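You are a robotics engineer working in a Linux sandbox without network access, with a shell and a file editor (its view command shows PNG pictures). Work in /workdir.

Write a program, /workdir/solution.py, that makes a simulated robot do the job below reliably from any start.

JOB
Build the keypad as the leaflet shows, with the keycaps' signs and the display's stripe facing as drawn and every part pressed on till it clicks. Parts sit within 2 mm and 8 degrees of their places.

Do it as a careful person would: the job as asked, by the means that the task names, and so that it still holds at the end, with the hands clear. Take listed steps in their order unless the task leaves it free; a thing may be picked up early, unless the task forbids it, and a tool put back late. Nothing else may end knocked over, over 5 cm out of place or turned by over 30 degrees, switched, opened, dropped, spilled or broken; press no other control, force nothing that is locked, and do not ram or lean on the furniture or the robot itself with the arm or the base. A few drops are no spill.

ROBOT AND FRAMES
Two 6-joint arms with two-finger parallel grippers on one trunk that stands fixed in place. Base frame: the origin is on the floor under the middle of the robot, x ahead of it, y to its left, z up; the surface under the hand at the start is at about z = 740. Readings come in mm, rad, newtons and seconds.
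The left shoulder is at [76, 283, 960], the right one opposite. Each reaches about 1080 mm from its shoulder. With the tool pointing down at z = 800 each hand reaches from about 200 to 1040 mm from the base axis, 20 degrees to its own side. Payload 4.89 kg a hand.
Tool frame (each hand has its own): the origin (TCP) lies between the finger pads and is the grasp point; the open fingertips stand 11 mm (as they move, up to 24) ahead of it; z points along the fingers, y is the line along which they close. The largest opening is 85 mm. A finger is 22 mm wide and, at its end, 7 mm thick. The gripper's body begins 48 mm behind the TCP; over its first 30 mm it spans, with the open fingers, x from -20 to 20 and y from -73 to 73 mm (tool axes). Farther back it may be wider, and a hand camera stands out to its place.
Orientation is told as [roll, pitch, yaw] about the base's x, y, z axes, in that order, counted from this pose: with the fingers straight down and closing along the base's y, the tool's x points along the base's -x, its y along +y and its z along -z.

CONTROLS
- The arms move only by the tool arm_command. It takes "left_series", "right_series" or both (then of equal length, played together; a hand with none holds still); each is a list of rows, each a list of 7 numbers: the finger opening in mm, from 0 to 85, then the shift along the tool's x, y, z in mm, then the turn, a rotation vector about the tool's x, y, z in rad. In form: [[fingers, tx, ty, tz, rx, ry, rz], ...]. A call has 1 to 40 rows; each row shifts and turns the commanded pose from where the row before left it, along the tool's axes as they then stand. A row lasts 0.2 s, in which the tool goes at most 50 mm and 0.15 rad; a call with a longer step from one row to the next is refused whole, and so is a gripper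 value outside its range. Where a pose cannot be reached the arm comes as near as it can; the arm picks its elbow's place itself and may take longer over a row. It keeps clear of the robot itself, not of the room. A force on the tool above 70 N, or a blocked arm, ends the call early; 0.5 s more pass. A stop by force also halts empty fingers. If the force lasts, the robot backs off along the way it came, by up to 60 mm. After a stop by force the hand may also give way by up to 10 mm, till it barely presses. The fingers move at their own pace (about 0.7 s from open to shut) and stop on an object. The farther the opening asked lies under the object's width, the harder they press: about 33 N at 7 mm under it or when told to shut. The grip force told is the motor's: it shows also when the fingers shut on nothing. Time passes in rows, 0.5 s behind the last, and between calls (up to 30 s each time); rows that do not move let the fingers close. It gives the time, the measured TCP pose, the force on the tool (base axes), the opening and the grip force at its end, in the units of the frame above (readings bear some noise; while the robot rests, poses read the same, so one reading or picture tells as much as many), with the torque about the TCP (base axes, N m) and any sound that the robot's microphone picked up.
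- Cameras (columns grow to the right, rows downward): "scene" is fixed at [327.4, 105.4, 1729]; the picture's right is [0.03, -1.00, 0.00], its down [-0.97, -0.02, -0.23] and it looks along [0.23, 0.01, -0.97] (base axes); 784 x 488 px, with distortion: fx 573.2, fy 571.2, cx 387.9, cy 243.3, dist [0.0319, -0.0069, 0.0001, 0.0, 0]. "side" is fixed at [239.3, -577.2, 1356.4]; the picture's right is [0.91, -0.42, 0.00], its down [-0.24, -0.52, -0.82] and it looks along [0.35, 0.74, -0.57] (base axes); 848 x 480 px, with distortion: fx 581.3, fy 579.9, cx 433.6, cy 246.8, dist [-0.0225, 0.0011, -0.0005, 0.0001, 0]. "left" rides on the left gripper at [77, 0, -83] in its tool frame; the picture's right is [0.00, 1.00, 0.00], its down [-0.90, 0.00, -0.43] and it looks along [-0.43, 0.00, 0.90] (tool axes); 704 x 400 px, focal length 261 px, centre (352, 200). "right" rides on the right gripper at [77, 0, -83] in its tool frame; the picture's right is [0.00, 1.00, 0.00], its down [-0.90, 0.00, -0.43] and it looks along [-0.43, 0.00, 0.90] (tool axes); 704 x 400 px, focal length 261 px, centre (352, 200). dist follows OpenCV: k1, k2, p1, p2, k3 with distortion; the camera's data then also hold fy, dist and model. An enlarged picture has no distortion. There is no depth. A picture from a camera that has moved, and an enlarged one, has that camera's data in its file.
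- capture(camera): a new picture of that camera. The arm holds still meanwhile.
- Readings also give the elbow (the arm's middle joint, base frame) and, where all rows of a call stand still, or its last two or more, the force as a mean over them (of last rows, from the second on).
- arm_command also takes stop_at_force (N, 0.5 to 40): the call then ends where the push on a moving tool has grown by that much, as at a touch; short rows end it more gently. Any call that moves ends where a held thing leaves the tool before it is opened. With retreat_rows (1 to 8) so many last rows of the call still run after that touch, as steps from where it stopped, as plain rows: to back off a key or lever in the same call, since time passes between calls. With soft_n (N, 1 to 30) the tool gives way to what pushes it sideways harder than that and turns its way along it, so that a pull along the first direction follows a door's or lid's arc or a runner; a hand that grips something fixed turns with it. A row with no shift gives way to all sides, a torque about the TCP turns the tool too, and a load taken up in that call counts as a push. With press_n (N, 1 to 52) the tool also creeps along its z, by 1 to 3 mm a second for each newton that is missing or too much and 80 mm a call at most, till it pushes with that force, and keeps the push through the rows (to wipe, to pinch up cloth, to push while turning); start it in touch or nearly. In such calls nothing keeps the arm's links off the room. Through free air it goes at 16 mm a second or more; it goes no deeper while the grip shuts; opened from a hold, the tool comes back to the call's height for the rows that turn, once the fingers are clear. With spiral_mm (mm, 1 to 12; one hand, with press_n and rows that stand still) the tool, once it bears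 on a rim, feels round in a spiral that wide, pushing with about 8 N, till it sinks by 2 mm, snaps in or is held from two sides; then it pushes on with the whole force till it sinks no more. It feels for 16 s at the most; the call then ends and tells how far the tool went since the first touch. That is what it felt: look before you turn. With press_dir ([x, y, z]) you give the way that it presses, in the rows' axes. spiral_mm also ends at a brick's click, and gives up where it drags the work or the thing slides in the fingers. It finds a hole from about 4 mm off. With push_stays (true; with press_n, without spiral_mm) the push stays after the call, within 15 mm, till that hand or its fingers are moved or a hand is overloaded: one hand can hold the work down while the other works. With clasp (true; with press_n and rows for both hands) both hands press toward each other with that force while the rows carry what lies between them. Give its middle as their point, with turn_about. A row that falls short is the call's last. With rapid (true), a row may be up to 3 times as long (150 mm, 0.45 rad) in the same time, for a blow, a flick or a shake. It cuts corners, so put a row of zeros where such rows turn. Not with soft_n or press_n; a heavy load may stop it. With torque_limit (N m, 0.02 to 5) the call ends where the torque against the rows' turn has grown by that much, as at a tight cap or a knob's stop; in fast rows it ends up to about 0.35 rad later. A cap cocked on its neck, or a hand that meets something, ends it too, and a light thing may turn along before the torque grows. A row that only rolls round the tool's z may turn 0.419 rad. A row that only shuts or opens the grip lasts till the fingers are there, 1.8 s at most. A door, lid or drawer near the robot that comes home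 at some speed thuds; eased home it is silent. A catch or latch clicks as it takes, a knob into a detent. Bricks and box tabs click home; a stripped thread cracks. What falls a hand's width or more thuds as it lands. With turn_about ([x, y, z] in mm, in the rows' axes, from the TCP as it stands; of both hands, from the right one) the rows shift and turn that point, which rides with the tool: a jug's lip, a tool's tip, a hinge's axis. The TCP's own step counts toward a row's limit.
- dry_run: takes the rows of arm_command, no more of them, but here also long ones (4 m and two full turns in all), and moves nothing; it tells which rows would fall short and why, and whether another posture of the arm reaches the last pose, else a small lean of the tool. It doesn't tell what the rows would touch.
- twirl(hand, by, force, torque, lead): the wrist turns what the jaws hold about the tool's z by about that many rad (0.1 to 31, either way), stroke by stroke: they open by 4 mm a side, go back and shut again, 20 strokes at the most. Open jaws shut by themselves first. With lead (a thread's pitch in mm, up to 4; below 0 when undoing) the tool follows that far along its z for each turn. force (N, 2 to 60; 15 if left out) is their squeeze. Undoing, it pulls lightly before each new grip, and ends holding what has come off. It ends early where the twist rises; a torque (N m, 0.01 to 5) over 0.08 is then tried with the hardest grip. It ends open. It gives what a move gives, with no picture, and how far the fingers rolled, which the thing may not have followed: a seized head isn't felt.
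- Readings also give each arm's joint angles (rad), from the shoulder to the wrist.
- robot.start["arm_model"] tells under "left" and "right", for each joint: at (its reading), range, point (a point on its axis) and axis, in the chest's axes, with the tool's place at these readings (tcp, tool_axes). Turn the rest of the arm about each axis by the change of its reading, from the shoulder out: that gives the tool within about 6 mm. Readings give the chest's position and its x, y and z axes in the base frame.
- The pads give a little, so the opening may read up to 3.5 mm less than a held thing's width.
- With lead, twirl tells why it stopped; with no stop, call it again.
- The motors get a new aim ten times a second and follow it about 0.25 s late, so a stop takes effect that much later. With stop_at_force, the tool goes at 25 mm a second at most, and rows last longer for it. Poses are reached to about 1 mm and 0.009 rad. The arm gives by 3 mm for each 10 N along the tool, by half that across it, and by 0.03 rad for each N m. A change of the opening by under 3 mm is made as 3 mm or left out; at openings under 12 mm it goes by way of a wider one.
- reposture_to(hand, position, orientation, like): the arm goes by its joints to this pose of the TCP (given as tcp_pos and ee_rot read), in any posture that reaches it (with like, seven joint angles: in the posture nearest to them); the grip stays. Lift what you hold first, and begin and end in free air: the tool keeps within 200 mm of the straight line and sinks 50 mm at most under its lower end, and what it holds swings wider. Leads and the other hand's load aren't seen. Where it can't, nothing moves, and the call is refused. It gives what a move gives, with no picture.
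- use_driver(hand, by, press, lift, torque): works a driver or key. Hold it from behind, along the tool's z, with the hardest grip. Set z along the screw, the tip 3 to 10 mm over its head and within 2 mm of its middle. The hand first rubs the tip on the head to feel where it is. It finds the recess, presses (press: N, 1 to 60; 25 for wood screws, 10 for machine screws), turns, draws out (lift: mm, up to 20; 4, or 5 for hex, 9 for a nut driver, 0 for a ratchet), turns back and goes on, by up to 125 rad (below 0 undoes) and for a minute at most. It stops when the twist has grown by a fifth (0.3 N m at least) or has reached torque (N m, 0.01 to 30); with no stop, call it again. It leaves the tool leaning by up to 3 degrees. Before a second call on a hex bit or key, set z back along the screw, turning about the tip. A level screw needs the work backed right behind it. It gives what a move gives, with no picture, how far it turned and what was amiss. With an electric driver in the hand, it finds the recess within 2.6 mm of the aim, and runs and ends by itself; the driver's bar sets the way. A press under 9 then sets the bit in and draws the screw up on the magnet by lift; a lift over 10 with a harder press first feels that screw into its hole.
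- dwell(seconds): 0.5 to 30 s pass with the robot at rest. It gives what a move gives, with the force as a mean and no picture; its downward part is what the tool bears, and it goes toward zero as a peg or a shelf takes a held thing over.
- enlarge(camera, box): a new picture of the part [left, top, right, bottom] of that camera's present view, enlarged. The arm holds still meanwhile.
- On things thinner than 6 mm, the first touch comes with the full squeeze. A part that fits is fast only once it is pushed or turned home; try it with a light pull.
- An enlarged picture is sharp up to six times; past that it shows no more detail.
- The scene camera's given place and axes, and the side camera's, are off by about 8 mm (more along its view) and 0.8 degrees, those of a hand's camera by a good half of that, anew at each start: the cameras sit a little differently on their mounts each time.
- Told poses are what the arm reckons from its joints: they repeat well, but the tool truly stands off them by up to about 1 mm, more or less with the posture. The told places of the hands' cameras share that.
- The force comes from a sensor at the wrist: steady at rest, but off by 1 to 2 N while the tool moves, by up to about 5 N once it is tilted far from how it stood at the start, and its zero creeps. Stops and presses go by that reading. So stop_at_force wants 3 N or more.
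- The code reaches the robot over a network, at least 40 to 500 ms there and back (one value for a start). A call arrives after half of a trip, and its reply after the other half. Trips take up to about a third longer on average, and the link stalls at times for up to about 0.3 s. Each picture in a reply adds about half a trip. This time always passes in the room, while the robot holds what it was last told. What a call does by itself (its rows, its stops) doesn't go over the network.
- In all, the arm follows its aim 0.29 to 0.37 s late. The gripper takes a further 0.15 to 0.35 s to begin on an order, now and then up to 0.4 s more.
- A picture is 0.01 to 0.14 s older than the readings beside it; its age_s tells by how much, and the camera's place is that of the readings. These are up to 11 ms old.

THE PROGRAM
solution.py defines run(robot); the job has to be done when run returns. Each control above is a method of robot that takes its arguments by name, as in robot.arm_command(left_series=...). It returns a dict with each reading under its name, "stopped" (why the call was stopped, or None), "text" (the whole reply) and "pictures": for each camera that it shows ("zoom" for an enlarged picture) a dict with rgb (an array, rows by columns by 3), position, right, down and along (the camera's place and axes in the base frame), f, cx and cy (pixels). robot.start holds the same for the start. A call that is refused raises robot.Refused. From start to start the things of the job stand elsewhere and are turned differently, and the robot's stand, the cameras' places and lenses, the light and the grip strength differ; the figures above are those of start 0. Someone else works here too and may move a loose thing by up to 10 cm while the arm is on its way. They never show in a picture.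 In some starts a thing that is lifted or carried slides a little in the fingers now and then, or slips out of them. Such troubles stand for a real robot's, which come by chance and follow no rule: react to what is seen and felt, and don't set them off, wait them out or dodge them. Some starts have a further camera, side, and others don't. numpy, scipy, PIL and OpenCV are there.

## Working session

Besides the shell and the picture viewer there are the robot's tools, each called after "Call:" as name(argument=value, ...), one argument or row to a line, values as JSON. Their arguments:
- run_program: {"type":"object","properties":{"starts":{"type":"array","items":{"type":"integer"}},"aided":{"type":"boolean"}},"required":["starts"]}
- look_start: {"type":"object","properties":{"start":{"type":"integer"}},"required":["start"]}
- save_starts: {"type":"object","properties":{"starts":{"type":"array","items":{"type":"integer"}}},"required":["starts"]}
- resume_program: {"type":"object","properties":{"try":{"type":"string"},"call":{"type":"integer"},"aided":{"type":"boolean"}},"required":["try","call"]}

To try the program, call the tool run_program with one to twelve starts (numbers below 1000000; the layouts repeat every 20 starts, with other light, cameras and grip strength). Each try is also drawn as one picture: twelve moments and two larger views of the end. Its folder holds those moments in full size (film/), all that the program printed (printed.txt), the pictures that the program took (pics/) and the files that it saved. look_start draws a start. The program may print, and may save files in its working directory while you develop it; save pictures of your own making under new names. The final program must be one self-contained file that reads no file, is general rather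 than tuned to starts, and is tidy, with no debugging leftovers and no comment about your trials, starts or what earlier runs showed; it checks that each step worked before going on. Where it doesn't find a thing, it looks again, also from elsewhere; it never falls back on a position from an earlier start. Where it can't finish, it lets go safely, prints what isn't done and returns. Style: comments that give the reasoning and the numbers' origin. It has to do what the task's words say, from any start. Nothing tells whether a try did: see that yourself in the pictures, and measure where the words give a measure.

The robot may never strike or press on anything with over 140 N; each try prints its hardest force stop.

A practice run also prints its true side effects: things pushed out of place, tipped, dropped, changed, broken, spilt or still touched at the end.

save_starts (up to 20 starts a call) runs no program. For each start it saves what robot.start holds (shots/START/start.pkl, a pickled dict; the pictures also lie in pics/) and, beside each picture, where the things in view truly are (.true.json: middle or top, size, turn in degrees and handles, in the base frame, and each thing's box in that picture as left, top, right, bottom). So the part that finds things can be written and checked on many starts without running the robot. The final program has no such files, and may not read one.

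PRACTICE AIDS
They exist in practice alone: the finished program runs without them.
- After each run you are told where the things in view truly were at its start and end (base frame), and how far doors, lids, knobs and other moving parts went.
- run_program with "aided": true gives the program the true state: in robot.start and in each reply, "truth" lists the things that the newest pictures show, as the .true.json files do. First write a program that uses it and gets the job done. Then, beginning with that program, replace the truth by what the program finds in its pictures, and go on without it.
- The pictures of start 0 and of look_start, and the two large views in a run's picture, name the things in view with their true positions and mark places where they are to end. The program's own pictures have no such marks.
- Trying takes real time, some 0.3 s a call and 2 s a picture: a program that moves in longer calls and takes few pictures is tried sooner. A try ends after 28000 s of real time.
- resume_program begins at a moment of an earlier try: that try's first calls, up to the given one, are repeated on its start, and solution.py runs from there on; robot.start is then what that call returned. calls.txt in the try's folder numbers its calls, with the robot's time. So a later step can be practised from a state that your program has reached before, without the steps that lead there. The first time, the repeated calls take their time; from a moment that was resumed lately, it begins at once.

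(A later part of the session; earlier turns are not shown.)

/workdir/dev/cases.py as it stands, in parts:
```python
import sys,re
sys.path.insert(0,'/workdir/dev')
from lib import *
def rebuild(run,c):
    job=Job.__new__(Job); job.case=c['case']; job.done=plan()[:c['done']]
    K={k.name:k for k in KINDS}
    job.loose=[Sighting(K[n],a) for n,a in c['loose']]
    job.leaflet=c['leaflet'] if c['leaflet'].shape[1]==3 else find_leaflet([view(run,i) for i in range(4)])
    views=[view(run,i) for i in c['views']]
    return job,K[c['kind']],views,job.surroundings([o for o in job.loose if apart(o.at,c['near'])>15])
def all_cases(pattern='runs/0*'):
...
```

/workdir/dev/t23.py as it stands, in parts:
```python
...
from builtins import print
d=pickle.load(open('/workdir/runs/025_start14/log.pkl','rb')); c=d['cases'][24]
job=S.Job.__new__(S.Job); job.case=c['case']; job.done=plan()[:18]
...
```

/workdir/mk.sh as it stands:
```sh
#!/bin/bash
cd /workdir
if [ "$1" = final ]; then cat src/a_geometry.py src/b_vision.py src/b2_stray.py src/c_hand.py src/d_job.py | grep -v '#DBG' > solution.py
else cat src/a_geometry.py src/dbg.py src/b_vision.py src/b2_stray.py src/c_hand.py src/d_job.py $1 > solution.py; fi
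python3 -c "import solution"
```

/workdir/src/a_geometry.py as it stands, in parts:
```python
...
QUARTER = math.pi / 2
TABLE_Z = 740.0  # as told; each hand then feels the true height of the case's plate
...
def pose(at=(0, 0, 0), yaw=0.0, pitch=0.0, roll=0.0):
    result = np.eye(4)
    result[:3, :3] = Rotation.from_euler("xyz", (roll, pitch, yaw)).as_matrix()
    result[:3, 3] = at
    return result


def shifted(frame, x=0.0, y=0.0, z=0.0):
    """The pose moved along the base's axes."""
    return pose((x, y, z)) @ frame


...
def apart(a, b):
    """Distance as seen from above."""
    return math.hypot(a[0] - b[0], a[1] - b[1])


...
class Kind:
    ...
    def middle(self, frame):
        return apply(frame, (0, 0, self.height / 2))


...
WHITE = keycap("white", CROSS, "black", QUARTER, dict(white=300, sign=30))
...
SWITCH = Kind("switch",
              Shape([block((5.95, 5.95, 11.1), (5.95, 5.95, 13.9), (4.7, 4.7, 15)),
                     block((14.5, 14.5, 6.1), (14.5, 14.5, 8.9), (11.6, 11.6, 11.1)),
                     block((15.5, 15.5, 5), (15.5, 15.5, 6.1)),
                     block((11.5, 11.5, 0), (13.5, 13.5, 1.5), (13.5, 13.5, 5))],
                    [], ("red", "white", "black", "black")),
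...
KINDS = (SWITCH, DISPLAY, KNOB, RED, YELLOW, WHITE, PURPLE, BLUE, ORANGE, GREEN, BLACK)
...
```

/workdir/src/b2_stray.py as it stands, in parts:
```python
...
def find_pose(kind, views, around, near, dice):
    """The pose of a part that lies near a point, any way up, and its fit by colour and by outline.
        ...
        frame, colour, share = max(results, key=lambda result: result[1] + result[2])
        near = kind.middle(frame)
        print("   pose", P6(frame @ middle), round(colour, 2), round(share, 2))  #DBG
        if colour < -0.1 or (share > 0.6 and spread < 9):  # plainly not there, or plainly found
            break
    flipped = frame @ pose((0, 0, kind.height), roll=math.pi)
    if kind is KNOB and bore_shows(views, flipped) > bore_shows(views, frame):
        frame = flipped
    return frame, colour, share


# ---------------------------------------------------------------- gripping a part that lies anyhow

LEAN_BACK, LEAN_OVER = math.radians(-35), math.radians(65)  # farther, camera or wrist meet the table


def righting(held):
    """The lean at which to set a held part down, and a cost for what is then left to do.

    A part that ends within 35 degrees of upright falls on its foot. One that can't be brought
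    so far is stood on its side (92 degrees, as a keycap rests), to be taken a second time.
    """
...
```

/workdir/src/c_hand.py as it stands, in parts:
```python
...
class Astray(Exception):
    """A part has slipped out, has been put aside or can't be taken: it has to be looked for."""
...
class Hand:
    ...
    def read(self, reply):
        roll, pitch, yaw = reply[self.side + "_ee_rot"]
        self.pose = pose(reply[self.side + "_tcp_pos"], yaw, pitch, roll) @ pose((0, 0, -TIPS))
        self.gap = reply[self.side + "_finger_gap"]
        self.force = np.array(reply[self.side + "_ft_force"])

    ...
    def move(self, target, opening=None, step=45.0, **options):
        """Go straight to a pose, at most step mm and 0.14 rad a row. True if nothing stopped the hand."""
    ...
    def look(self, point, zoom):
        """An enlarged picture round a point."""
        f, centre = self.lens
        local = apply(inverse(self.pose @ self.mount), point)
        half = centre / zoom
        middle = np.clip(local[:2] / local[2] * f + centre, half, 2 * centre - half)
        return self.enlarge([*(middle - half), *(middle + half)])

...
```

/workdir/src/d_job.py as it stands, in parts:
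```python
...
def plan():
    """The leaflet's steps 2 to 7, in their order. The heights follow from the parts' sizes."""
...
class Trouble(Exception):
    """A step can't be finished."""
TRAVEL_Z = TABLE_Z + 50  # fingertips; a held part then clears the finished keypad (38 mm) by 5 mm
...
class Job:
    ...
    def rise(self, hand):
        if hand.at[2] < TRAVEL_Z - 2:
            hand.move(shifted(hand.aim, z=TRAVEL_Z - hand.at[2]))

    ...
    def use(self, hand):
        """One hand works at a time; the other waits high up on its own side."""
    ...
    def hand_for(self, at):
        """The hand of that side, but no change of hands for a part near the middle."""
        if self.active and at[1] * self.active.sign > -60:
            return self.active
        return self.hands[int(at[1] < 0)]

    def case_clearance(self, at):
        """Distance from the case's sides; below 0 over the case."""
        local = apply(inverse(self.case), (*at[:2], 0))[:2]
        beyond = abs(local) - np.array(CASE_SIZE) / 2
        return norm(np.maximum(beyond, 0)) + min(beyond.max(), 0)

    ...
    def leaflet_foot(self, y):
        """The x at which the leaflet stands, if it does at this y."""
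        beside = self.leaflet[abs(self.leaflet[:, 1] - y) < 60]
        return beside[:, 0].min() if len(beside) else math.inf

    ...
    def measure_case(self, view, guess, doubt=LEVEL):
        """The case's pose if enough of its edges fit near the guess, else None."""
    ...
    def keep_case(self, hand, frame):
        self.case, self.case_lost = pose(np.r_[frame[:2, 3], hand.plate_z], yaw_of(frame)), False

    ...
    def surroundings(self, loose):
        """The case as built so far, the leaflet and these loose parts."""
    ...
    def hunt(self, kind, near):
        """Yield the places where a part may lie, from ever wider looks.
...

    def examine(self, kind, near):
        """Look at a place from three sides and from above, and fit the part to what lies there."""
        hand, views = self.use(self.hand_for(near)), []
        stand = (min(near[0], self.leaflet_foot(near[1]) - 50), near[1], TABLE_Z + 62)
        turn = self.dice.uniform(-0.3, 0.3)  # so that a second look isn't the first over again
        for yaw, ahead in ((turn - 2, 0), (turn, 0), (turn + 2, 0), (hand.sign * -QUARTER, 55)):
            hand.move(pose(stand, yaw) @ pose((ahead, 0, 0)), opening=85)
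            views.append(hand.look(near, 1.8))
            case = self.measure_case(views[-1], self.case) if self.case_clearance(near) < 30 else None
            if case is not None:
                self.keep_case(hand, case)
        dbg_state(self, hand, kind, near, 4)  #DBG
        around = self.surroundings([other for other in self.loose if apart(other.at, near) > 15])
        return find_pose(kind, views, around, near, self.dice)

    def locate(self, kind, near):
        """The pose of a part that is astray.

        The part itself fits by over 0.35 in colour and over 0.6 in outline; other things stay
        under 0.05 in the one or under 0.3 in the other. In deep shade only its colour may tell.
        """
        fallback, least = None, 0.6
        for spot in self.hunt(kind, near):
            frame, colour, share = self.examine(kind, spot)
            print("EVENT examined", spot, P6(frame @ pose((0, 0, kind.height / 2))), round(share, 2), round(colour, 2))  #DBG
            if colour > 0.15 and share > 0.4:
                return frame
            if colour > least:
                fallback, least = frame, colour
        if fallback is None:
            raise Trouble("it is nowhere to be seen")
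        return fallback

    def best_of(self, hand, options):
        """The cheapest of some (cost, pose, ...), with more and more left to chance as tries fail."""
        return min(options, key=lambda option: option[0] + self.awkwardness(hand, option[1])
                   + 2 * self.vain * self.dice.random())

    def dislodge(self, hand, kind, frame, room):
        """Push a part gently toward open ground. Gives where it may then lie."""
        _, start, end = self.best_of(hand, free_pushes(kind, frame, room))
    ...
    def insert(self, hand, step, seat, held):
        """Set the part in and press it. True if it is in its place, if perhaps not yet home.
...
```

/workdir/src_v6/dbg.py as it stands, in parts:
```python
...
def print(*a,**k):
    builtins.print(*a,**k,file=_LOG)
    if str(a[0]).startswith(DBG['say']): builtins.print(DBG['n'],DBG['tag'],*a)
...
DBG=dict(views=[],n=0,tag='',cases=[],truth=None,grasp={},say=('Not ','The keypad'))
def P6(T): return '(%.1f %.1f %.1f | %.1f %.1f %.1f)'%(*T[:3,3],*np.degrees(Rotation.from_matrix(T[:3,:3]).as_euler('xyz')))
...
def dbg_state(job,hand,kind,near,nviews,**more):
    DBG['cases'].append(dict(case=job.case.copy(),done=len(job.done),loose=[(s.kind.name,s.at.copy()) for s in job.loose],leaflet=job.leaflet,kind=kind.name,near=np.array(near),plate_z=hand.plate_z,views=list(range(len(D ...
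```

```bash
cd /workdir && python3 - <<'E'
import re
p='src/b2_stray.py'; s=open(p).read()
old='''    return frame, colour, share


# ---------------------------------------------------------------- gripping a part that lies anyhow
'''
new='''    return frame, colour, share


def is_rather(rival, finding, views, around, dice):
    """True if another kind of part fits better what was found, given as (middle, colour, share)."""
    middle, *fits = finding
    frame, *rival_fits = find_pose(rival, views, around, middle, dice)
    print("EVENT rival", rival.name, np.array(fits), np.array(rival_fits), round(apart(rival.middle(frame), middle), 1))  #DBG
    return math.prod(rival_fits) > math.prod(fits) and apart(rival.middle(frame), middle) < rival.radius


# ---------------------------------------------------------------- gripping a part that lies anyhow
'''
assert old in s
s=s.replace(old,new); open(p,'w').write(s)
p='src/d_job.py'; s=open(p).read()
old=s[s.index('    def examine(self, kind, near):'):s.index('    def best_of(')]
new='''    def examine(self, kind, near):
        """Look at a place from three sides and from above. Gives the views and what is known around."""
        hand, views = self.use(self.hand_for(near)), []
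        stand = (min(near[0], self.leaflet_foot(near[1]) - 50), near[1], TABLE_Z + 62)
        turn = self.dice.uniform(-0.3, 0.3)  # so that a second look isn't the first over again
        for yaw, ahead in ((turn - 2, 0), (turn, 0), (turn + 2, 0), (hand.sign * -QUARTER, 55)):
            hand.move(pose(stand, yaw) @ pose((ahead, 0, 0)), opening=85)
            views.append(hand.look(near, 1.8))
            case = self.measure_case(views[-1], self.case) if self.case_clearance(near) < 30 else None
            if case is not None:
                self.keep_case(hand, case)
        dbg_state(self, hand, kind, near, 4)  #DBG
        return views, self.surroundings([other for other in self.loose if apart(other.at, near) > 15])

    def locate(self, kind, near):
        """The pose of a part that is astray.

        The part itself fits by over 0.35 in colour and over 0.6 in outline; in deep shade only its
        colour may tell. Other things stay under 0.15 in colour, but for parts in like paints:
        with them the two fits multiply to 0.42 at most, and their own model fits better.
        """
        rivals = [other for other in KINDS if other is not kind and all(s.kind is not other for s in self.done)]
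        fallback, least = None, 0.6
        for spot in self.hunt(kind, near):
            views, around = self.examine(kind, spot)
            frame, colour, share = find_pose(kind, views, around, spot, self.dice)
            print("EVENT examined", spot, P6(frame @ pose((0, 0, kind.height / 2))), round(share, 2), round(colour, 2))  #DBG
            plain, finding = colour > 0.15 and share > 0.4, (kind.middle(frame), colour, share)
            if not (plain or colour > least):
                continue
            if colour * share < 0.5 and any(is_rather(rival, finding, views, around, self.dice) for rival in rivals):
                continue
            if plain:
                return frame
            fallback, least = frame, colour
        if fallback is None:
            raise Trouble("it is nowhere to be seen")
        return fallback

'''
s=s.replace(old,new); open(p,'w').write(s)
E
cat dev/lib.py; grep -n "def \|^class " src/d_job.py | wc -l
```

```text
import sys,glob,pickle,os
sys.path.insert(0,'/workdir')
os.chdir('/workdir')
from solution import *
import builtins; print=builtins.print
class FH:
    def __init__(s,e): s.pose=e['pose']; s.gap=e['gap']; s.mount=e['mount']; s.side=e['side']; s.plate_z=759.5; s.calibrated=True
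    fingers=Hand.fingers
_c={}
def load(run):
    if run not in _c:
        L=pickle.load(open(f'runs/{run}/log.pkl','rb'))
        fs=sorted(glob.glob(f'runs/{run}/pics/*_zoom.png'),key=lambda f:int(f.split('/')[-1].split('_')[0]))
        _c[run]=L,fs
    return _c[run]
def view(run,i,final=True):
    L,fs=load(run); e=dict(L['views'][i])
    if final and L['mounts']: e['mount']=L['mounts'][e['side']]
    return View(dict(e['pic'],rgb=cv2.imread(fs[i])[...,::-1].copy()),FH(e))
def draw(v,shape,frame,k=2,gain=1.0,crop=None,img=None,col=(0,255,0)):
    im=cv2.resize(np.clip(v.rgb[...,::-1]*gain,0,255).astype('u1'),None,fx=k,fy=k,interpolation=cv2.INTER_CUBIC) if img is None else img
    if shape is not None:
        a,b=outline(v,shape,frame)
        for p,q in zip(v.project(apply(frame,a)),v.project(apply(frame,b))):
            cv2.line(im,tuple(((p+.5)*k*16-8).astype(int)),tuple(((q+.5)*k*16-8).astype(int)),col,1,cv2.LINE_AA,4)
    if crop:
        c=(v.project(apply(frame,(0,0,7)))*k).astype(int); im=cv2.getRectSubPix(im,crop,tuple(map(float,c)))
    return im
def save(ims,cols=2,name='g'):
    ims=list(ims)
    while len(ims)%cols: ims.append(ims[0]*0)
    cv2.imwrite(f'/workdir/view/{name}.png',np.vstack([np.hstack(ims[i:i+cols]) for i in range(0,len(ims),cols)]))
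def T(x,y,z,yaw=0): return pose((x,y,z),math.radians(yaw))
60
```

```bash
cd /workdir && python3 - <<'E'
p='src/b2_stray.py'; s=open(p).read()
old=s[s.index('def is_rather('):s.index('# ---------------------------------------------------------------- gripping a part that lies anyhow')]
new='''def identify(kind, rivals, views, around, near, dice):
    """As find_pose, but with no fit at all if one of the rival kinds fits the same thing better.

    A part in like paints can pass for the one sought, with fits that multiply to 0.42 at most.
    """
    frame, colour, share = find_pose(kind, views, around, near, dice)
    middle = kind.middle(frame)
    for rival in rivals if colour > 0.15 and colour * share < 0.5 else ():
        other, *fits = find_pose(rival, views, around, middle, dice)
        print("EVENT rival", rival.name, np.array([colour, share]), np.array(fits), round(apart(rival.middle(other), middle), 1))  #DBG
        if math.prod(fits) > colour * share and apart(rival.middle(other), middle) < rival.radius:
            return frame, 0, 0
    return frame, colour, share


'''
s=s.replace(old,new); open(p,'w').write(s)
p='src/d_job.py'; s=open(p).read()
old=s[s.index('    def examine(self, kind, near):'):s.index('    def best_of(')]
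new='''    def examine(self, kind, near):
        """Look at a place from three sides and from above, and fit the part to what lies there."""
        hand, views = self.use(self.hand_for(near)), []
        stand = (min(near[0], self.leaflet_foot(near[1]) - 50), near[1], TABLE_Z + 62)
        turn = self.dice.uniform(-0.3, 0.3)  # so that a second look isn't the first over again
        for yaw, ahead in ((turn - 2, 0), (turn, 0), (turn + 2, 0), (hand.sign * -QUARTER, 55)):
            hand.move(pose(stand, yaw) @ pose((ahead, 0, 0)), opening=85)
            views.append(hand.look(near, 1.8))
            case = self.measure_case(views[-1], self.case) if self.case_clearance(near) < 30 else None
            if case is not None:
                self.keep_case(hand, case)
        dbg_state(self, hand, kind, near, 4)  #DBG
        around = self.surroundings([other for other in self.loose if apart(other.at, near) > 15])
        ruled_out = {kind, *(step.kind for step in self.done)}
        rivals = [other for other in KINDS if other not in ruled_out]
        return identify(kind, rivals, views, around, near, self.dice)

    def locate(self, kind, near):
        """The pose of a part that is astray.

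        The part itself fits by over 0.35 in colour and over 0.6 in outline; other things stay
        under 0.15 in the one or under 0.4 in the other. In deep shade only its colour may tell.
        """
        fallback, least = None, 0.6
        for spot in self.hunt(kind, near):
            frame, colour, share = self.examine(kind, spot)
            print("EVENT examined", spot, P6(frame @ pose((0, 0, kind.height / 2))), round(share, 2), round(colour, 2))  #DBG
            if colour > 0.15 and share > 0.4:
                return frame
            if colour > least:
                fallback, least = frame, colour
        if fallback is None:
            raise Trouble("it is nowhere to be seen")
        return fallback

'''
s=s.replace(old,new); open(p,'w').write(s)
E
./mk.sh
cat > dev/conf2.py <<'E'
import sys,time
sys.path.insert(0,'/workdir/dev')
from cases import *
import solution
solution.print=lambda *a,**k:None
cv2.setNumThreads(1)
K={k.name.split()[0]:k for k in KINDS}
T=[('025_start14',12,'switch'),('024_start8',20,'switch'),('024_start8',37,'yellow'),('024_start27',13,'white'),('024_start27',13,'black'),('027_start18',4,'switch'),('027_start18',4,'white'),
('025_start12',25,'yellow'),('025_start14',17,'switch'),('025_start12',1,'switch'),('024_start8',18,'switch'),('024_start8',21,'switch'),('027_start17',3,'white'),('025_start11',23,'yellow'),('024_start8',26,'switch'),('024_start9',22,'white'),('024_start8',19,'switch'),('024_start10',4,'red')]
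C={(r,n):c for r,n,c,*_ in all_cases()}
for r,n,name in T[int(sys.argv[1])::2]:
    c=C[r,n]; job,kind,views,around=rebuild(r,c); k=K[name]
    order=[s.kind for s in plan()]; rivals=[o for o in KINDS if order.index(o)>order.index(k)]
    t=time.time(); f,cc,ss=identify(k,rivals,views,around,c['near'],np.random.default_rng(0))
    print(r,n,'true',kind.name,'sought',name,round(cc,2),round(ss,2),round(time.time()-t),'s',flush=True)
E
export OMP_NUM_THREADS=1 OPENBLAS_NUM_THREADS=1; (python3 dev/conf2.py 0 > /tmp/d0.txt 2>&1 &) ; python3 dev/conf2.py 1 > /tmp/d1.txt 2>&1; sleep 20; cat /tmp/d0.txt /tmp/d1.txt
```

```text
025_start14 12 true display sought switch 0 0 11 s
024_start8 37 true green keycap sought yellow 0 0 13 s
024_start27 13 true black keycap sought black 0.37 0.64 10 s
027_start18 4 true black keycap sought white 0 0 26 s
025_start14 17 true white keycap sought switch 0 0 24 s
024_start8 18 true switch sought switch 0.49 0.73 41 s
027_start17 3 true black keycap sought white 0 0 27 s
024_start8 26 true white keycap sought switch 0 0 25 s
024_start8 20 true display sought switch 0 0 11 s
024_start27 13 true black keycap sought white 0 0 31 s
027_start18 4 true black keycap sought switch 0 0 41 s
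025_start12 25 true knob sought yellow 0 0 12 s
025_start12 1 true switch sought switch 0.44 0.83 38 s
024_start8 21 true display sought switch 0 0 10 s
025_start11 23 true knob sought yellow 0 0 14 s
024_start9 22 true black keycap sought white 0 0 28 s
024_start10 4 true red keycap sought red 0.65 0.87 5 s
```

```bash
cd /workdir && cat > src/x_leaf.py <<'E'

_bring, _run, _RNG, _SEEN = Job.bring, run, [None], set()
def bring(job, hand, step, held):
    rng = _RNG[0]
    if step.label not in _SEEN and (step.kind is WHITE or rng.random() < (0.12 if step.kind is SWITCH else 0.4)):
        _SEEN.add(step.label)
        job.rise(hand)
        ys = job.leaflet[:23, 1]
        for _ in range(30):
            y = rng.uniform(ys.min() + 20, ys.max() - 20)
            if y * hand.sign > -120:
                break
        foot = np.interp(y, ys, job.leaflet[:23, 0])
        x = foot - rng.uniform(8, 16)
        hand.move(pose((x - 45, y, TRAVEL_Z), rng.uniform(-.3, .3)), step=25)
        hand.move(shifted(hand.aim, x=30), step=25)
        hand.holding = False
        hand.move(shifted(hand.aim, x=15), step=rng.uniform(3, 8), opening=hand.gap + 8)
        print("EVENT lost inject", foot, y)
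        hand.move(shifted(hand.aim, x=-40), step=25)
        raise Astray(hand.at)
    _SEEN.add(step.label)
    return _bring(job, hand, step, held)
Job.bring = bring
def run(robot):
    _RNG[0] = np.random.default_rng(int(robot.start["pictures"]["scene"]["rgb"].sum()) % 100000)
    _run(robot)
    print("The keypad: end")
E
./mk.sh src/x_leaf.py
```

```text
(no output)
```

Call:
run_program(
  starts=[17,10,16,4],
)

```text
start 17: the program did not end by itself; ended at 23624 s after 7032 calls; force stops 0; side effects: none; picture: runs/037_start17/film.png
truly, at the start (base frame, mm): keypad case middle [457.0, 156.0, 756.0], turned 78.0 degrees; key switch middle [573.0, 278.0, 748.0], turned -141.0 degrees; key switch middle [656.0, 194.0, 748.0], turned 133.0 degrees; key switch middle [707.0, 50.0, 748.0], turned -101.0 degrees; key switch middle [353.0, 6.0, 748.0], turned 54.0 degrees; key switch middle [593.0, 209.0, 748.0], turned -36.0 degrees; key switch middle [533.0, 285.0, 748.0], turned -39.0 degrees; key switch middle [613.0, -15.0, 748.0], turned 175.0 degrees; key switch middle [693.0, 121.0, 748.0], turned 155.0 degrees; red keycap middle [411.0, -230.0, 745.0], turned 107.0 degrees; yellow keycap middle [563.0, -390.0, 745.0], turned -97.0 degrees; white keycap middle [617.0, -165.0, 745.0], turned -120.0 degrees; purple keycap middle [408.0, -128.0, 745.0], turned 59.0 degrees; blue keycap middle [604.0, -74.0, 745.0], turned -41.0 degrees; orange keycap middle [556.0, -237.0, 745.0], turned -44.0 degrees; green keycap middle [495.0, -295.0, 745.0], turned 85.0 degrees
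truly, at the end (base frame, mm): keypad case middle [457.0, 155.0, 756.0], turned 78.0 degrees; key switch middle [573.0, 278.0, 748.0], turned -141.0 degrees; key switch middle [656.0, 194.0, 748.0], turned 133.0 degrees; key switch middle [467.0, 167.0, 763.0], turned -12.0 degrees; key switch middle [456.0, 114.0, 763.0], turned 78.0 degrees; key switch middle [473.0, 193.0, 763.0], turned -102.0 degrees; key switch middle [729.0, 168.0, 748.0], turned 2.0 degrees; key switch middle [462.0, 141.0, 763.0], turned -103.0 degrees; key switch middle [693.0, 121.0, 748.0], turned 155.0 degrees; red keycap middle [411.0, -230.0, 745.0], turned 107.0 degrees; yellow keycap middle [563.0, -390.0, 745.0], turned -97.0 degrees; white keycap middle [617.0, -165.0, 745.0], turned -120.0 degrees; purple keycap middle [408.0, -128.0, 745.0], turned 59.0 degrees; blue keycap middle [604.0, -74.0, 745.0], turned -41.0 degrees; orange keycap middle [556.0, -237.0, 745.0], turned -44.0 degrees; green keycap middle [495.0, -295.0, 745.0], turned 85.0 degrees

start 10: the program ran to its end; ended at 13159 s after 4549 calls; force stops 0; side effects: none; picture: runs/037_start10/film.png
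truly, at the start (base frame, mm): keypad case middle [544.0, -89.0, 756.0], turned -92.0 degrees; key switch middle [703.0, -49.0, 748.0], turned -111.0 degrees; key switch middle [441.0, 231.0, 748.0], turned -20.0 degrees; key switch middle [555.0, 67.0, 748.0], turned 164.0 degrees; key switch middle [514.0, -201.0, 748.0], turned -27.0 degrees; key switch middle [454.0, -47.0, 748.0], turned 112.0 degrees; key switch middle [694.0, 124.0, 748.0], turned 48.0 degrees; key switch middle [493.0, 120.0, 748.0], turned 176.0 degrees; key switch middle [446.0, -189.0, 748.0], turned 87.0 degrees; red keycap middle [537.0, -374.0, 745.0], turned 13.0 degrees; yellow keycap middle [451.0, -94.0, 745.0], turned 138.0 degrees; white keycap middle [484.0, -338.0, 745.0], turned -13.0 degrees; purple keycap middle [642.0, -169.0, 745.0], turned 39.0 degrees; blue keycap middle [637.0, -22.0, 745.0], turned 92.0 degrees; orange keycap middle [436.0, -404.0, 745.0], turned 46.0 degrees; green keycap middle [505.0, 21.0, 745.0], turned 19.0 degrees
truly, at the end (base frame, mm): keypad case middle [544.0, -89.0, 756.0], turned -92.0 degrees; key switch middle [534.0, -130.0, 763.0], turned -3.0 degrees; key switch middle [506.0, -128.0, 763.0], turned -93.0 degrees; key switch middle [509.0, -47.0, 763.0], turned 87.0 degrees; key switch middle [536.0, -76.0, 763.0], turned 87.0 degrees; key switch middle [537.0, -49.0, 763.0], turned 178.0 degrees; key switch middle [507.0, -101.0, 763.0], turned -2.0 degrees; key switch middle [508.0, -74.0, 763.0], turned 177.0 degrees; key switch middle [535.0, -103.0, 763.0], turned 178.0 degrees; red keycap middle [537.0, -49.0, 771.0], turned 177.0 degrees; yellow keycap middle [536.0, -76.0, 771.0], turned -92.0 degrees; white keycap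 middle [535.0, -103.0, 771.0], turned -3.0 degrees; purple keycap middle [534.0, -130.0, 771.0], turned -92.0 degrees; blue keycap middle [509.0, -47.0, 771.0], turned -93.0 degrees; orange keycap middle [508.0, -74.0, 771.0], turned -93.0 degrees; green keycap middle [507.0, -101.0, 771.0], turned -93.0 degrees
4547 right knob The keypad is built.
4549 right knob The keypad: end

start 16: the program ran to its end; ended at 986 s after 337 calls; force stops 0; side effects: none; picture: runs/037_start16/film.png
truly, at the start (base frame, mm): keypad case middle [441.0, 100.0, 756.0], turned 105.0 degrees; key switch middle [548.0, 84.0, 748.0], turned -24.0 degrees; key switch middle [659.0, 165.0, 748.0], turned -20.0 degrees; key switch middle [352.0, -40.0, 748.0], turned 95.0 degrees; key switch middle [431.0, -96.0, 748.0], turned 131.0 degrees; key switch middle [549.0, 31.0, 748.0], turned -167.0 degrees; key switch middle [520.0, 278.0, 748.0], turned -71.0 degrees; key switch middle [419.0, 231.0, 748.0], turned 17.0 degrees; key switch middle [620.0, 146.0, 748.0], turned -5.0 degrees; red keycap middle [484.0, -135.0, 745.0], turned 84.0 degrees; yellow keycap middle [575.0, -115.0, 745.0], turned 146.0 degrees; white keycap middle [681.0, 20.0, 745.0], turned 130.0 degrees; purple keycap middle [603.0, 21.0, 745.0], turned -57.0 degrees; blue keycap middle [475.0, -349.0, 745.0], turned 93.0 degrees; orange keycap middle [694.0, -128.0, 745.0], turned 115.0 degrees; green keycap middle [588.0, -352.0, 745.0], turned 67.0 degrees
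truly, at the end (base frame, mm): keypad case middle [380.0, 109.0, 756.0], turned 107.0 degrees; key switch middle [548.0, 84.0, 748.0], turned -24.0 degrees; key switch middle [659.0, 165.0, 748.0], turned -20.0 degrees; key switch middle [400.0, 73.0, 763.0], turned -163.0 degrees; key switch middle [384.0, 124.0, 763.0], turned -163.0 degrees; key switch middle [392.0, 99.0, 763.0], turned -72.0 degrees; key switch middle [520.0, 278.0, 748.0], turned -71.0 degrees; key switch middle [701.0, 28.0, 748.0], turned 13.0 degrees; key switch middle [620.0, 146.0, 748.0], turned -5.0 degrees; red keycap middle [484.0, -135.0, 745.0], turned 84.0 degrees; yellow keycap middle [575.0, -115.0, 745.0], turned 146.0 degrees; white keycap middle [681.0, 20.0, 745.0], turned 130.0 degrees; purple keycap middle [603.0, 21.0, 745.0], turned -57.0 degrees; blue keycap middle [475.0, -349.0, 745.0], turned 93.0 degrees; orange keycap middle [694.0, -128.0, 745.0], turned 115.0 degrees; green keycap middle [588.0, -352.0, 745.0], turned 67.0 degrees
335 switch 4 Not done: switch 4, switch 5, switch 6, switch 7, switch 8, display, red keycap, yellow keycap, white keycap, purple keycap, blue keycap, orange keycap, green keycap, black keycap, left knob, right knob. Stopped at the first of these: it is nowhere to be seen.
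337 switch 4 The keypad: end

start 4: the program ran to its end; ended at 926 s after 489 calls; force stops 0; side effects: none; picture: runs/037_start4/film.png
truly, at the start (base frame, mm): keypad case middle [534.0, 0.0, 756.0], turned -83.0 degrees; key switch middle [629.0, 146.0, 748.0], turned -105.0 degrees; key switch middle [406.0, 178.0, 748.0], turned 170.0 degrees; key switch middle [664.0, 231.0, 748.0], turned 91.0 degrees; key switch middle [388.0, -25.0, 748.0], turned -153.0 degrees; key switch middle [625.0, 341.0, 748.0], turned 117.0 degrees; key switch middle [653.0, 11.0, 748.0], turned -6.0 degrees; key switch middle [403.0, 96.0, 748.0], turned 162.0 degrees; key switch middle [661.0, 94.0, 748.0], turned -18.0 degrees; red keycap middle [659.0, -69.0, 745.0], turned 157.0 degrees; yellow keycap middle [564.0, -240.0, 745.0], turned 153.0 degrees; white keycap middle [520.0, -198.0, 745.0], turned -39.0 degrees; purple keycap middle [600.0, -138.0, 745.0], turned -91.0 degrees; blue keycap middle [455.0, -115.0, 745.0], turned -58.0 degrees; orange keycap middle [549.0, -321.0, 745.0], turned -93.0 degrees; green keycap middle [607.0, -300.0, 745.0], turned -52.0 degrees
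truly, at the end (base frame, mm): keypad case middle [534.0, 0.0, 756.0], turned -83.0 degrees; key switch middle [493.0, 36.0, 763.0], turned -173.0 degrees; key switch middle [496.0, 9.0, 763.0], turned 98.0 degrees; key switch middle [500.0, -18.0, 763.0], turned 7.0 degrees; key switch middle [524.0, 12.0, 763.0], turned -83.0 degrees; key switch middle [503.0, -44.0, 763.0], turned 7.0 degrees; key switch middle [521.0, 39.0, 763.0], turned 96.0 degrees; key switch middle [530.0, -41.0, 763.0], turned 97.0 degrees; key switch middle [527.0, -14.0, 763.0], turned -83.0 degrees; red keycap middle [694.0, 71.0, 749.0], turned -167.0 degrees; yellow keycap middle [564.0, -240.0, 745.0], turned 153.0 degrees; white keycap middle [520.0, -198.0, 745.0], turned -39.0 degrees; purple keycap middle [600.0, -138.0, 745.0], turned -91.0 degrees; blue keycap middle [455.0, -115.0, 745.0], turned -58.0 degrees; orange keycap middle [549.0, -321.0, 745.0], turned -93.0 degrees; green keycap middle [607.0, -300.0, 745.0], turned -52.0 degrees
487 red keycap Not done: red keycap, yellow keycap, white keycap, purple keycap, blue keycap, orange keycap, green keycap, black keycap, left knob, right knob. Stopped at the first of these: it is nowhere to be seen.
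489 red keycap The keypad: end
```

```bash
cd /workdir; for r in 16 4; do echo == $r; grep -n "^EVENT\|^suspects\|^leaflet" runs/037_start$r/log.txt | cut -c1-230 | head -60; done
```

```text
== 16
58:leaflet [[ 740.22 -309.94  740.  ]
175:EVENT lost inject 727.6960209837696 28.96784366287602
181:suspects [(0.85, array([740. ,  12. , 747.9])), (0.79, array([744. ,  96. , 747.9])), (0.74, array([744. , -72. , 747.9])), (0.72, array([804. ,   8. , 747.9])), (0.65, array([832. ,  -4. , 747.9])), (0.63, array([ 752. , -132
196:EVENT rival display [0.6  0.25] [-0.05  0.34] 9.5
198:EVENT rival knob [0.6  0.25] [-0.13  0.37] 23.5
200:EVENT rival red keycap [0.6  0.25] [-0.18  0.32] 4.7
202:EVENT rival yellow keycap [0.6  0.25] [-0.14  0.34] 26.3
206:EVENT rival white keycap [0.6  0.25] [1.12 0.17] 25.2
208:EVENT rival purple keycap [0.6  0.25] [-0.19  0.37] 5.3
210:EVENT rival blue keycap [0.6  0.25] [-0.19  0.34] 5.6
212:EVENT rival orange keycap [0.6  0.25] [-0.2   0.35] 6.8
214:EVENT rival green keycap [0.6  0.25] [-0.2   0.42] 5.7
218:EVENT rival black keycap [0.6  0.25] [0.08 0.38] 5.6
219:EVENT examined [740.   12.  747.9] (730.8 23.2 771.9 | -7.7 28.2 178.8) 0.25 0.6
233:EVENT rival display [0.53 0.17] [-0.03  0.71] 53.1
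235:EVENT rival knob [0.53 0.17] [-0.12  0.36] 27.3
237:EVENT rival red keycap [0.53 0.17] [-0.18  0.27] 10.3
239:EVENT rival yellow keycap [0.53 0.17] [-0.16  0.42] 37.0
243:EVENT rival white keycap [0.53 0.17] [1.1  0.16] 5.5
244:EVENT examined [744.   96.  747.9] (729.9 72.8 788.9 | -19.4 29.3 107.6) 0 0
260:EVENT rival display [0.7  0.14] [0.3  0.29] 11.6
264:EVENT rival knob [0.7  0.14] [0.06 0.34] 8.0
268:EVENT rival red keycap [0.7  0.14] [0.12 0.3 ] 14.4
272:EVENT rival yellow keycap [0.7  0.14] [0.09 0.34] 14.2
276:EVENT rival white keycap [0.7  0.14] [1.1  0.18] 8.2
277:EVENT examined [744.  -72.  747.9] (737.4 -86.3 772.7 | 50.6 49.5 -124.4) 0 0
290:EVENT rival display [0.63 0.42] [-0.28  0.27] 2.7
292:EVENT rival knob [0.63 0.42] [-0.36  0.34] 1.5
294:EVENT rival red keycap [0.63 0.42] [-0.19  0.41] 0.8
296:EVENT rival yellow keycap [0.63 0.42] [-0.21  0.41] 0.8
299:EVENT rival white keycap [0.63 0.42] [1.   0.89] 0.4
300:EVENT examined [672.    27.37 748.7 ] (681.1 20.6 751.1 | -4.0 2.7 39.6) 0 0
313:suspects [(0.81, array([752. ,  -8. , 748.7])), (0.8, array([744. ,  92. , 748.7])), (0.76, array([768. , -36. , 748.7])), (0.72, array([748. , -80. , 748.7])), (0.71, array([804. ,  68. , 748.7])), (0.7, array([816. ,  36. , 
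329:EVENT rival display [0.54 0.26] [-0.06  0.4 ] 18.1
331:EVENT rival knob [0.54 0.26] [-0.15  0.25] 34.0
333:EVENT rival red keycap [0.54 0.26] [-0.16  0.28] 7.9
335:EVENT rival yellow keycap [0.54 0.26] [-0.19  0.34] 7.3
339:EVENT rival white keycap [0.54 0.26] [1.12 0.12] 20.4
341:EVENT rival purple keycap [0.54 0.26] [-0.17  0.31] 9.5
343:EVENT rival blue keycap [0.54 0.26] [-0.15  0.37] 38.6
345:EVENT rival orange keycap [0.54 0.26] [-0.22  0.32] 7.5
347:EVENT rival green keycap [0.54 0.26] [-0.18  0.31] 7.5
351:EVENT rival black keycap [0.54 0.26] [0.01 0.34] 10.7
352:EVENT examined [752.   -8.  748.7] (733.0 12.8 773.8 | 20.8 -24.1 -6.1) 0.26 0.54
368:EVENT rival display [0.53 0.07] [-0.04  0.57] 59.3
370:EVENT rival knob [0.53 0.07] [-0.21  0.42] 31.2
372:EVENT rival red keycap [0.53 0.07] [-0.14  0.56] 43.4
374:EVENT rival yellow keycap [0.53 0.07] [-0.18  0.34] 21.6
378:EVENT rival white keycap [0.53 0.07] [1.07 0.19] 5.4
379:EVENT examined [744.   92.  748.7] (731.0 84.4 776.3 | -6.3 -17.2 3.6) 0 0
394:EVENT rival display [0.72 0.13] [0.33 0.31] 5.6
395:EVENT examined [768.  -36.  748.7] (737.3 -71.5 778.5 | 54.2 33.3 -125.0) 0 0
411:EVENT rival display [0.78 0.19] [0.4  0.34] 7.2
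415:EVENT rival knob [0.78 0.19] [0.05 0.33] 29.8
419:EVENT rival red keycap [0.78 0.19] [-0.05  0.39] 13.4
423:EVENT rival yellow keycap [0.78 0.19] [0.03 0.35] 29.3
427:EVENT rival white keycap [0.78 0.19] [1.1  0.23] 11.4
428:EVENT examined [748.  -80.  748.7] (739.5 -116.4 775.1 | -10.9 -61.3 15.4) 0 0
439:EVENT examined [804.   68.  748.7] (804.9 56.4 740.0 | 47.7 32.5 -93.5) 0.09 -0.46
449:EVENT examined [816.   36.  748.7] (837.8 16.3 742.6 | -22.9 -23.4 33.8) 0.1 -0.46
== 4
50:leaflet [[ 705.62 -199.43  740.  ]
112:EVENT peck missed (0.4 -0.2 3.7 | -0.4 -0.1 0.2)
122:EVENT peck missed (0.2 -1.7 5.1 | 0.0 -0.1 -0.2)
381:EVENT lost inject 714.6224757322497 61.23796163600147
388:suspects [(0.8, array([732. , 124. , 748.1])), (0.74, array([728. , -44. , 748.1])), (0.69, array([784. , 144. , 748.1])), (0.65, array([732. , 216. , 748.1])), (0.63, array([840. ,  80. , 748.1])), (0.63, array([752. , -92. ,
398:EVENT examined [732.  124.  748.1] (725.3 137.2 775.5 | 62.0 -24.5 -76.2) 0.25 -0.14
410:EVENT examined [728.  -44.  748.1] (724.0 -0.7 804.2 | 14.7 -7.0 -39.8) 0.35 0.03
420:EVENT examined [784.  144.  748.1] (796.5 125.3 736.9 | -5.8 9.0 -178.7) 0.16 -1.18
430:EVENT examined [660.75  60.84 748.1 ] (694.2 71.4 756.1 | -52.2 85.6 52.4) 0.38 -0.3
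443:suspects [(0.85, array([732. ,  68. , 748.1])), (0.8, array([732. , 124. , 748.1])), (0.7, array([728. , -68. , 748.1])), (0.69, array([768. , -16. , 748.1])), (0.68, array([816. ,  44. , 748.1])), (0.65, array([736. , 212. , 
456:EVENT examined [732.   68.  748.1] (731.2 42.4 800.4 | -14.1 63.4 151.8) 0.28 0.11
466:EVENT examined [732.  124.  748.1] (725.3 138.9 780.6 | -46.0 25.9 107.9) 0.25 -0.11
479:EVENT examined [728.  -68.  748.1] (718.1 -98.5 786.4 | 40.4 23.6 -99.7) 0.26 0.13
489:EVENT examined [768.  -16.  748.1] (768.5 -18.3 743.9 | -2.1 -7.7 -13.2) 0.17 -1.08
499:EVENT examined [816.   44.  748.1] (824.7 29.9 741.4 | 4.9 -21.3 -18.7) 0.18 -1.01
510:EVENT examined [736.  212.  748.1] (721.4 201.0 769.8 | -99.4 -51.8 96.1) 0.21 -0.23
520:EVENT examined [824.  -32.  748.1] (800.2 -19.8 744.3 | 2.8 -6.7 11.5) 0.14 -1.12
530:EVENT examined [840.    4.  748.1] (843.6 17.1 743.7 | 3.6 -8.6 -22.4) 0.11 -1.12
540:EVENT examined [660.75  60.84 748.1 ] (694.0 71.8 760.3 | -112.2 4.0 11.7) 0.31 -0.2
553:suspects [(0.83, array([728. ,  20. , 748.1])), (0.81, array([736. , 112. , 748.1])), (0.77, array([760. ,  40. , 748.1])), (0.72, array([788. ,  16. , 748.1])), (0.71, array([736. , -56. , 748.1])), (0.71, array([788. , 116. 
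566:EVENT examined [728.   20.  748.1] (732.0 40.6 808.1 | 12.4 10.3 -3.1) 0.27 0.09
576:EVENT examined [736.  112.  748.1] (725.0 127.0 787.3 | 21.8 62.5 -79.3) 0.24 -0.14
586:EVENT examined [760.   40.  748.1] (784.9 27.3 741.7 | 6.3 -25.6 21.7) 0.22 -1.03
596:EVENT examined [788.   16.  748.1] (769.3 14.3 743.9 | -6.5 -2.5 -21.9) 0.26 -1.04
606:EVENT examined [736.  -56.  748.1] (714.9 -86.7 767.4 | -4.3 -70.9 1.3) 0.34 -0.13
616:EVENT examined [788.  116.  748.1] (797.4 147.8 743.3 | 4.6 -11.5 5.8) 0.15 -1.15
626:EVENT examined [740.  180.  748.1] (722.3 152.1 777.9 | 86.1 30.5 86.3) 0.26 -0.18
636:EVENT examined [764.  -28.  748.1] (765.1 -4.9 743.4 | 2.5 -0.4 2.3) 0.19 -1.15
646:EVENT examined [660.75  60.84 748.1 ] (692.1 70.7 760.1 | -147.2 68.3 -43.3) 0.32 -0.17
```

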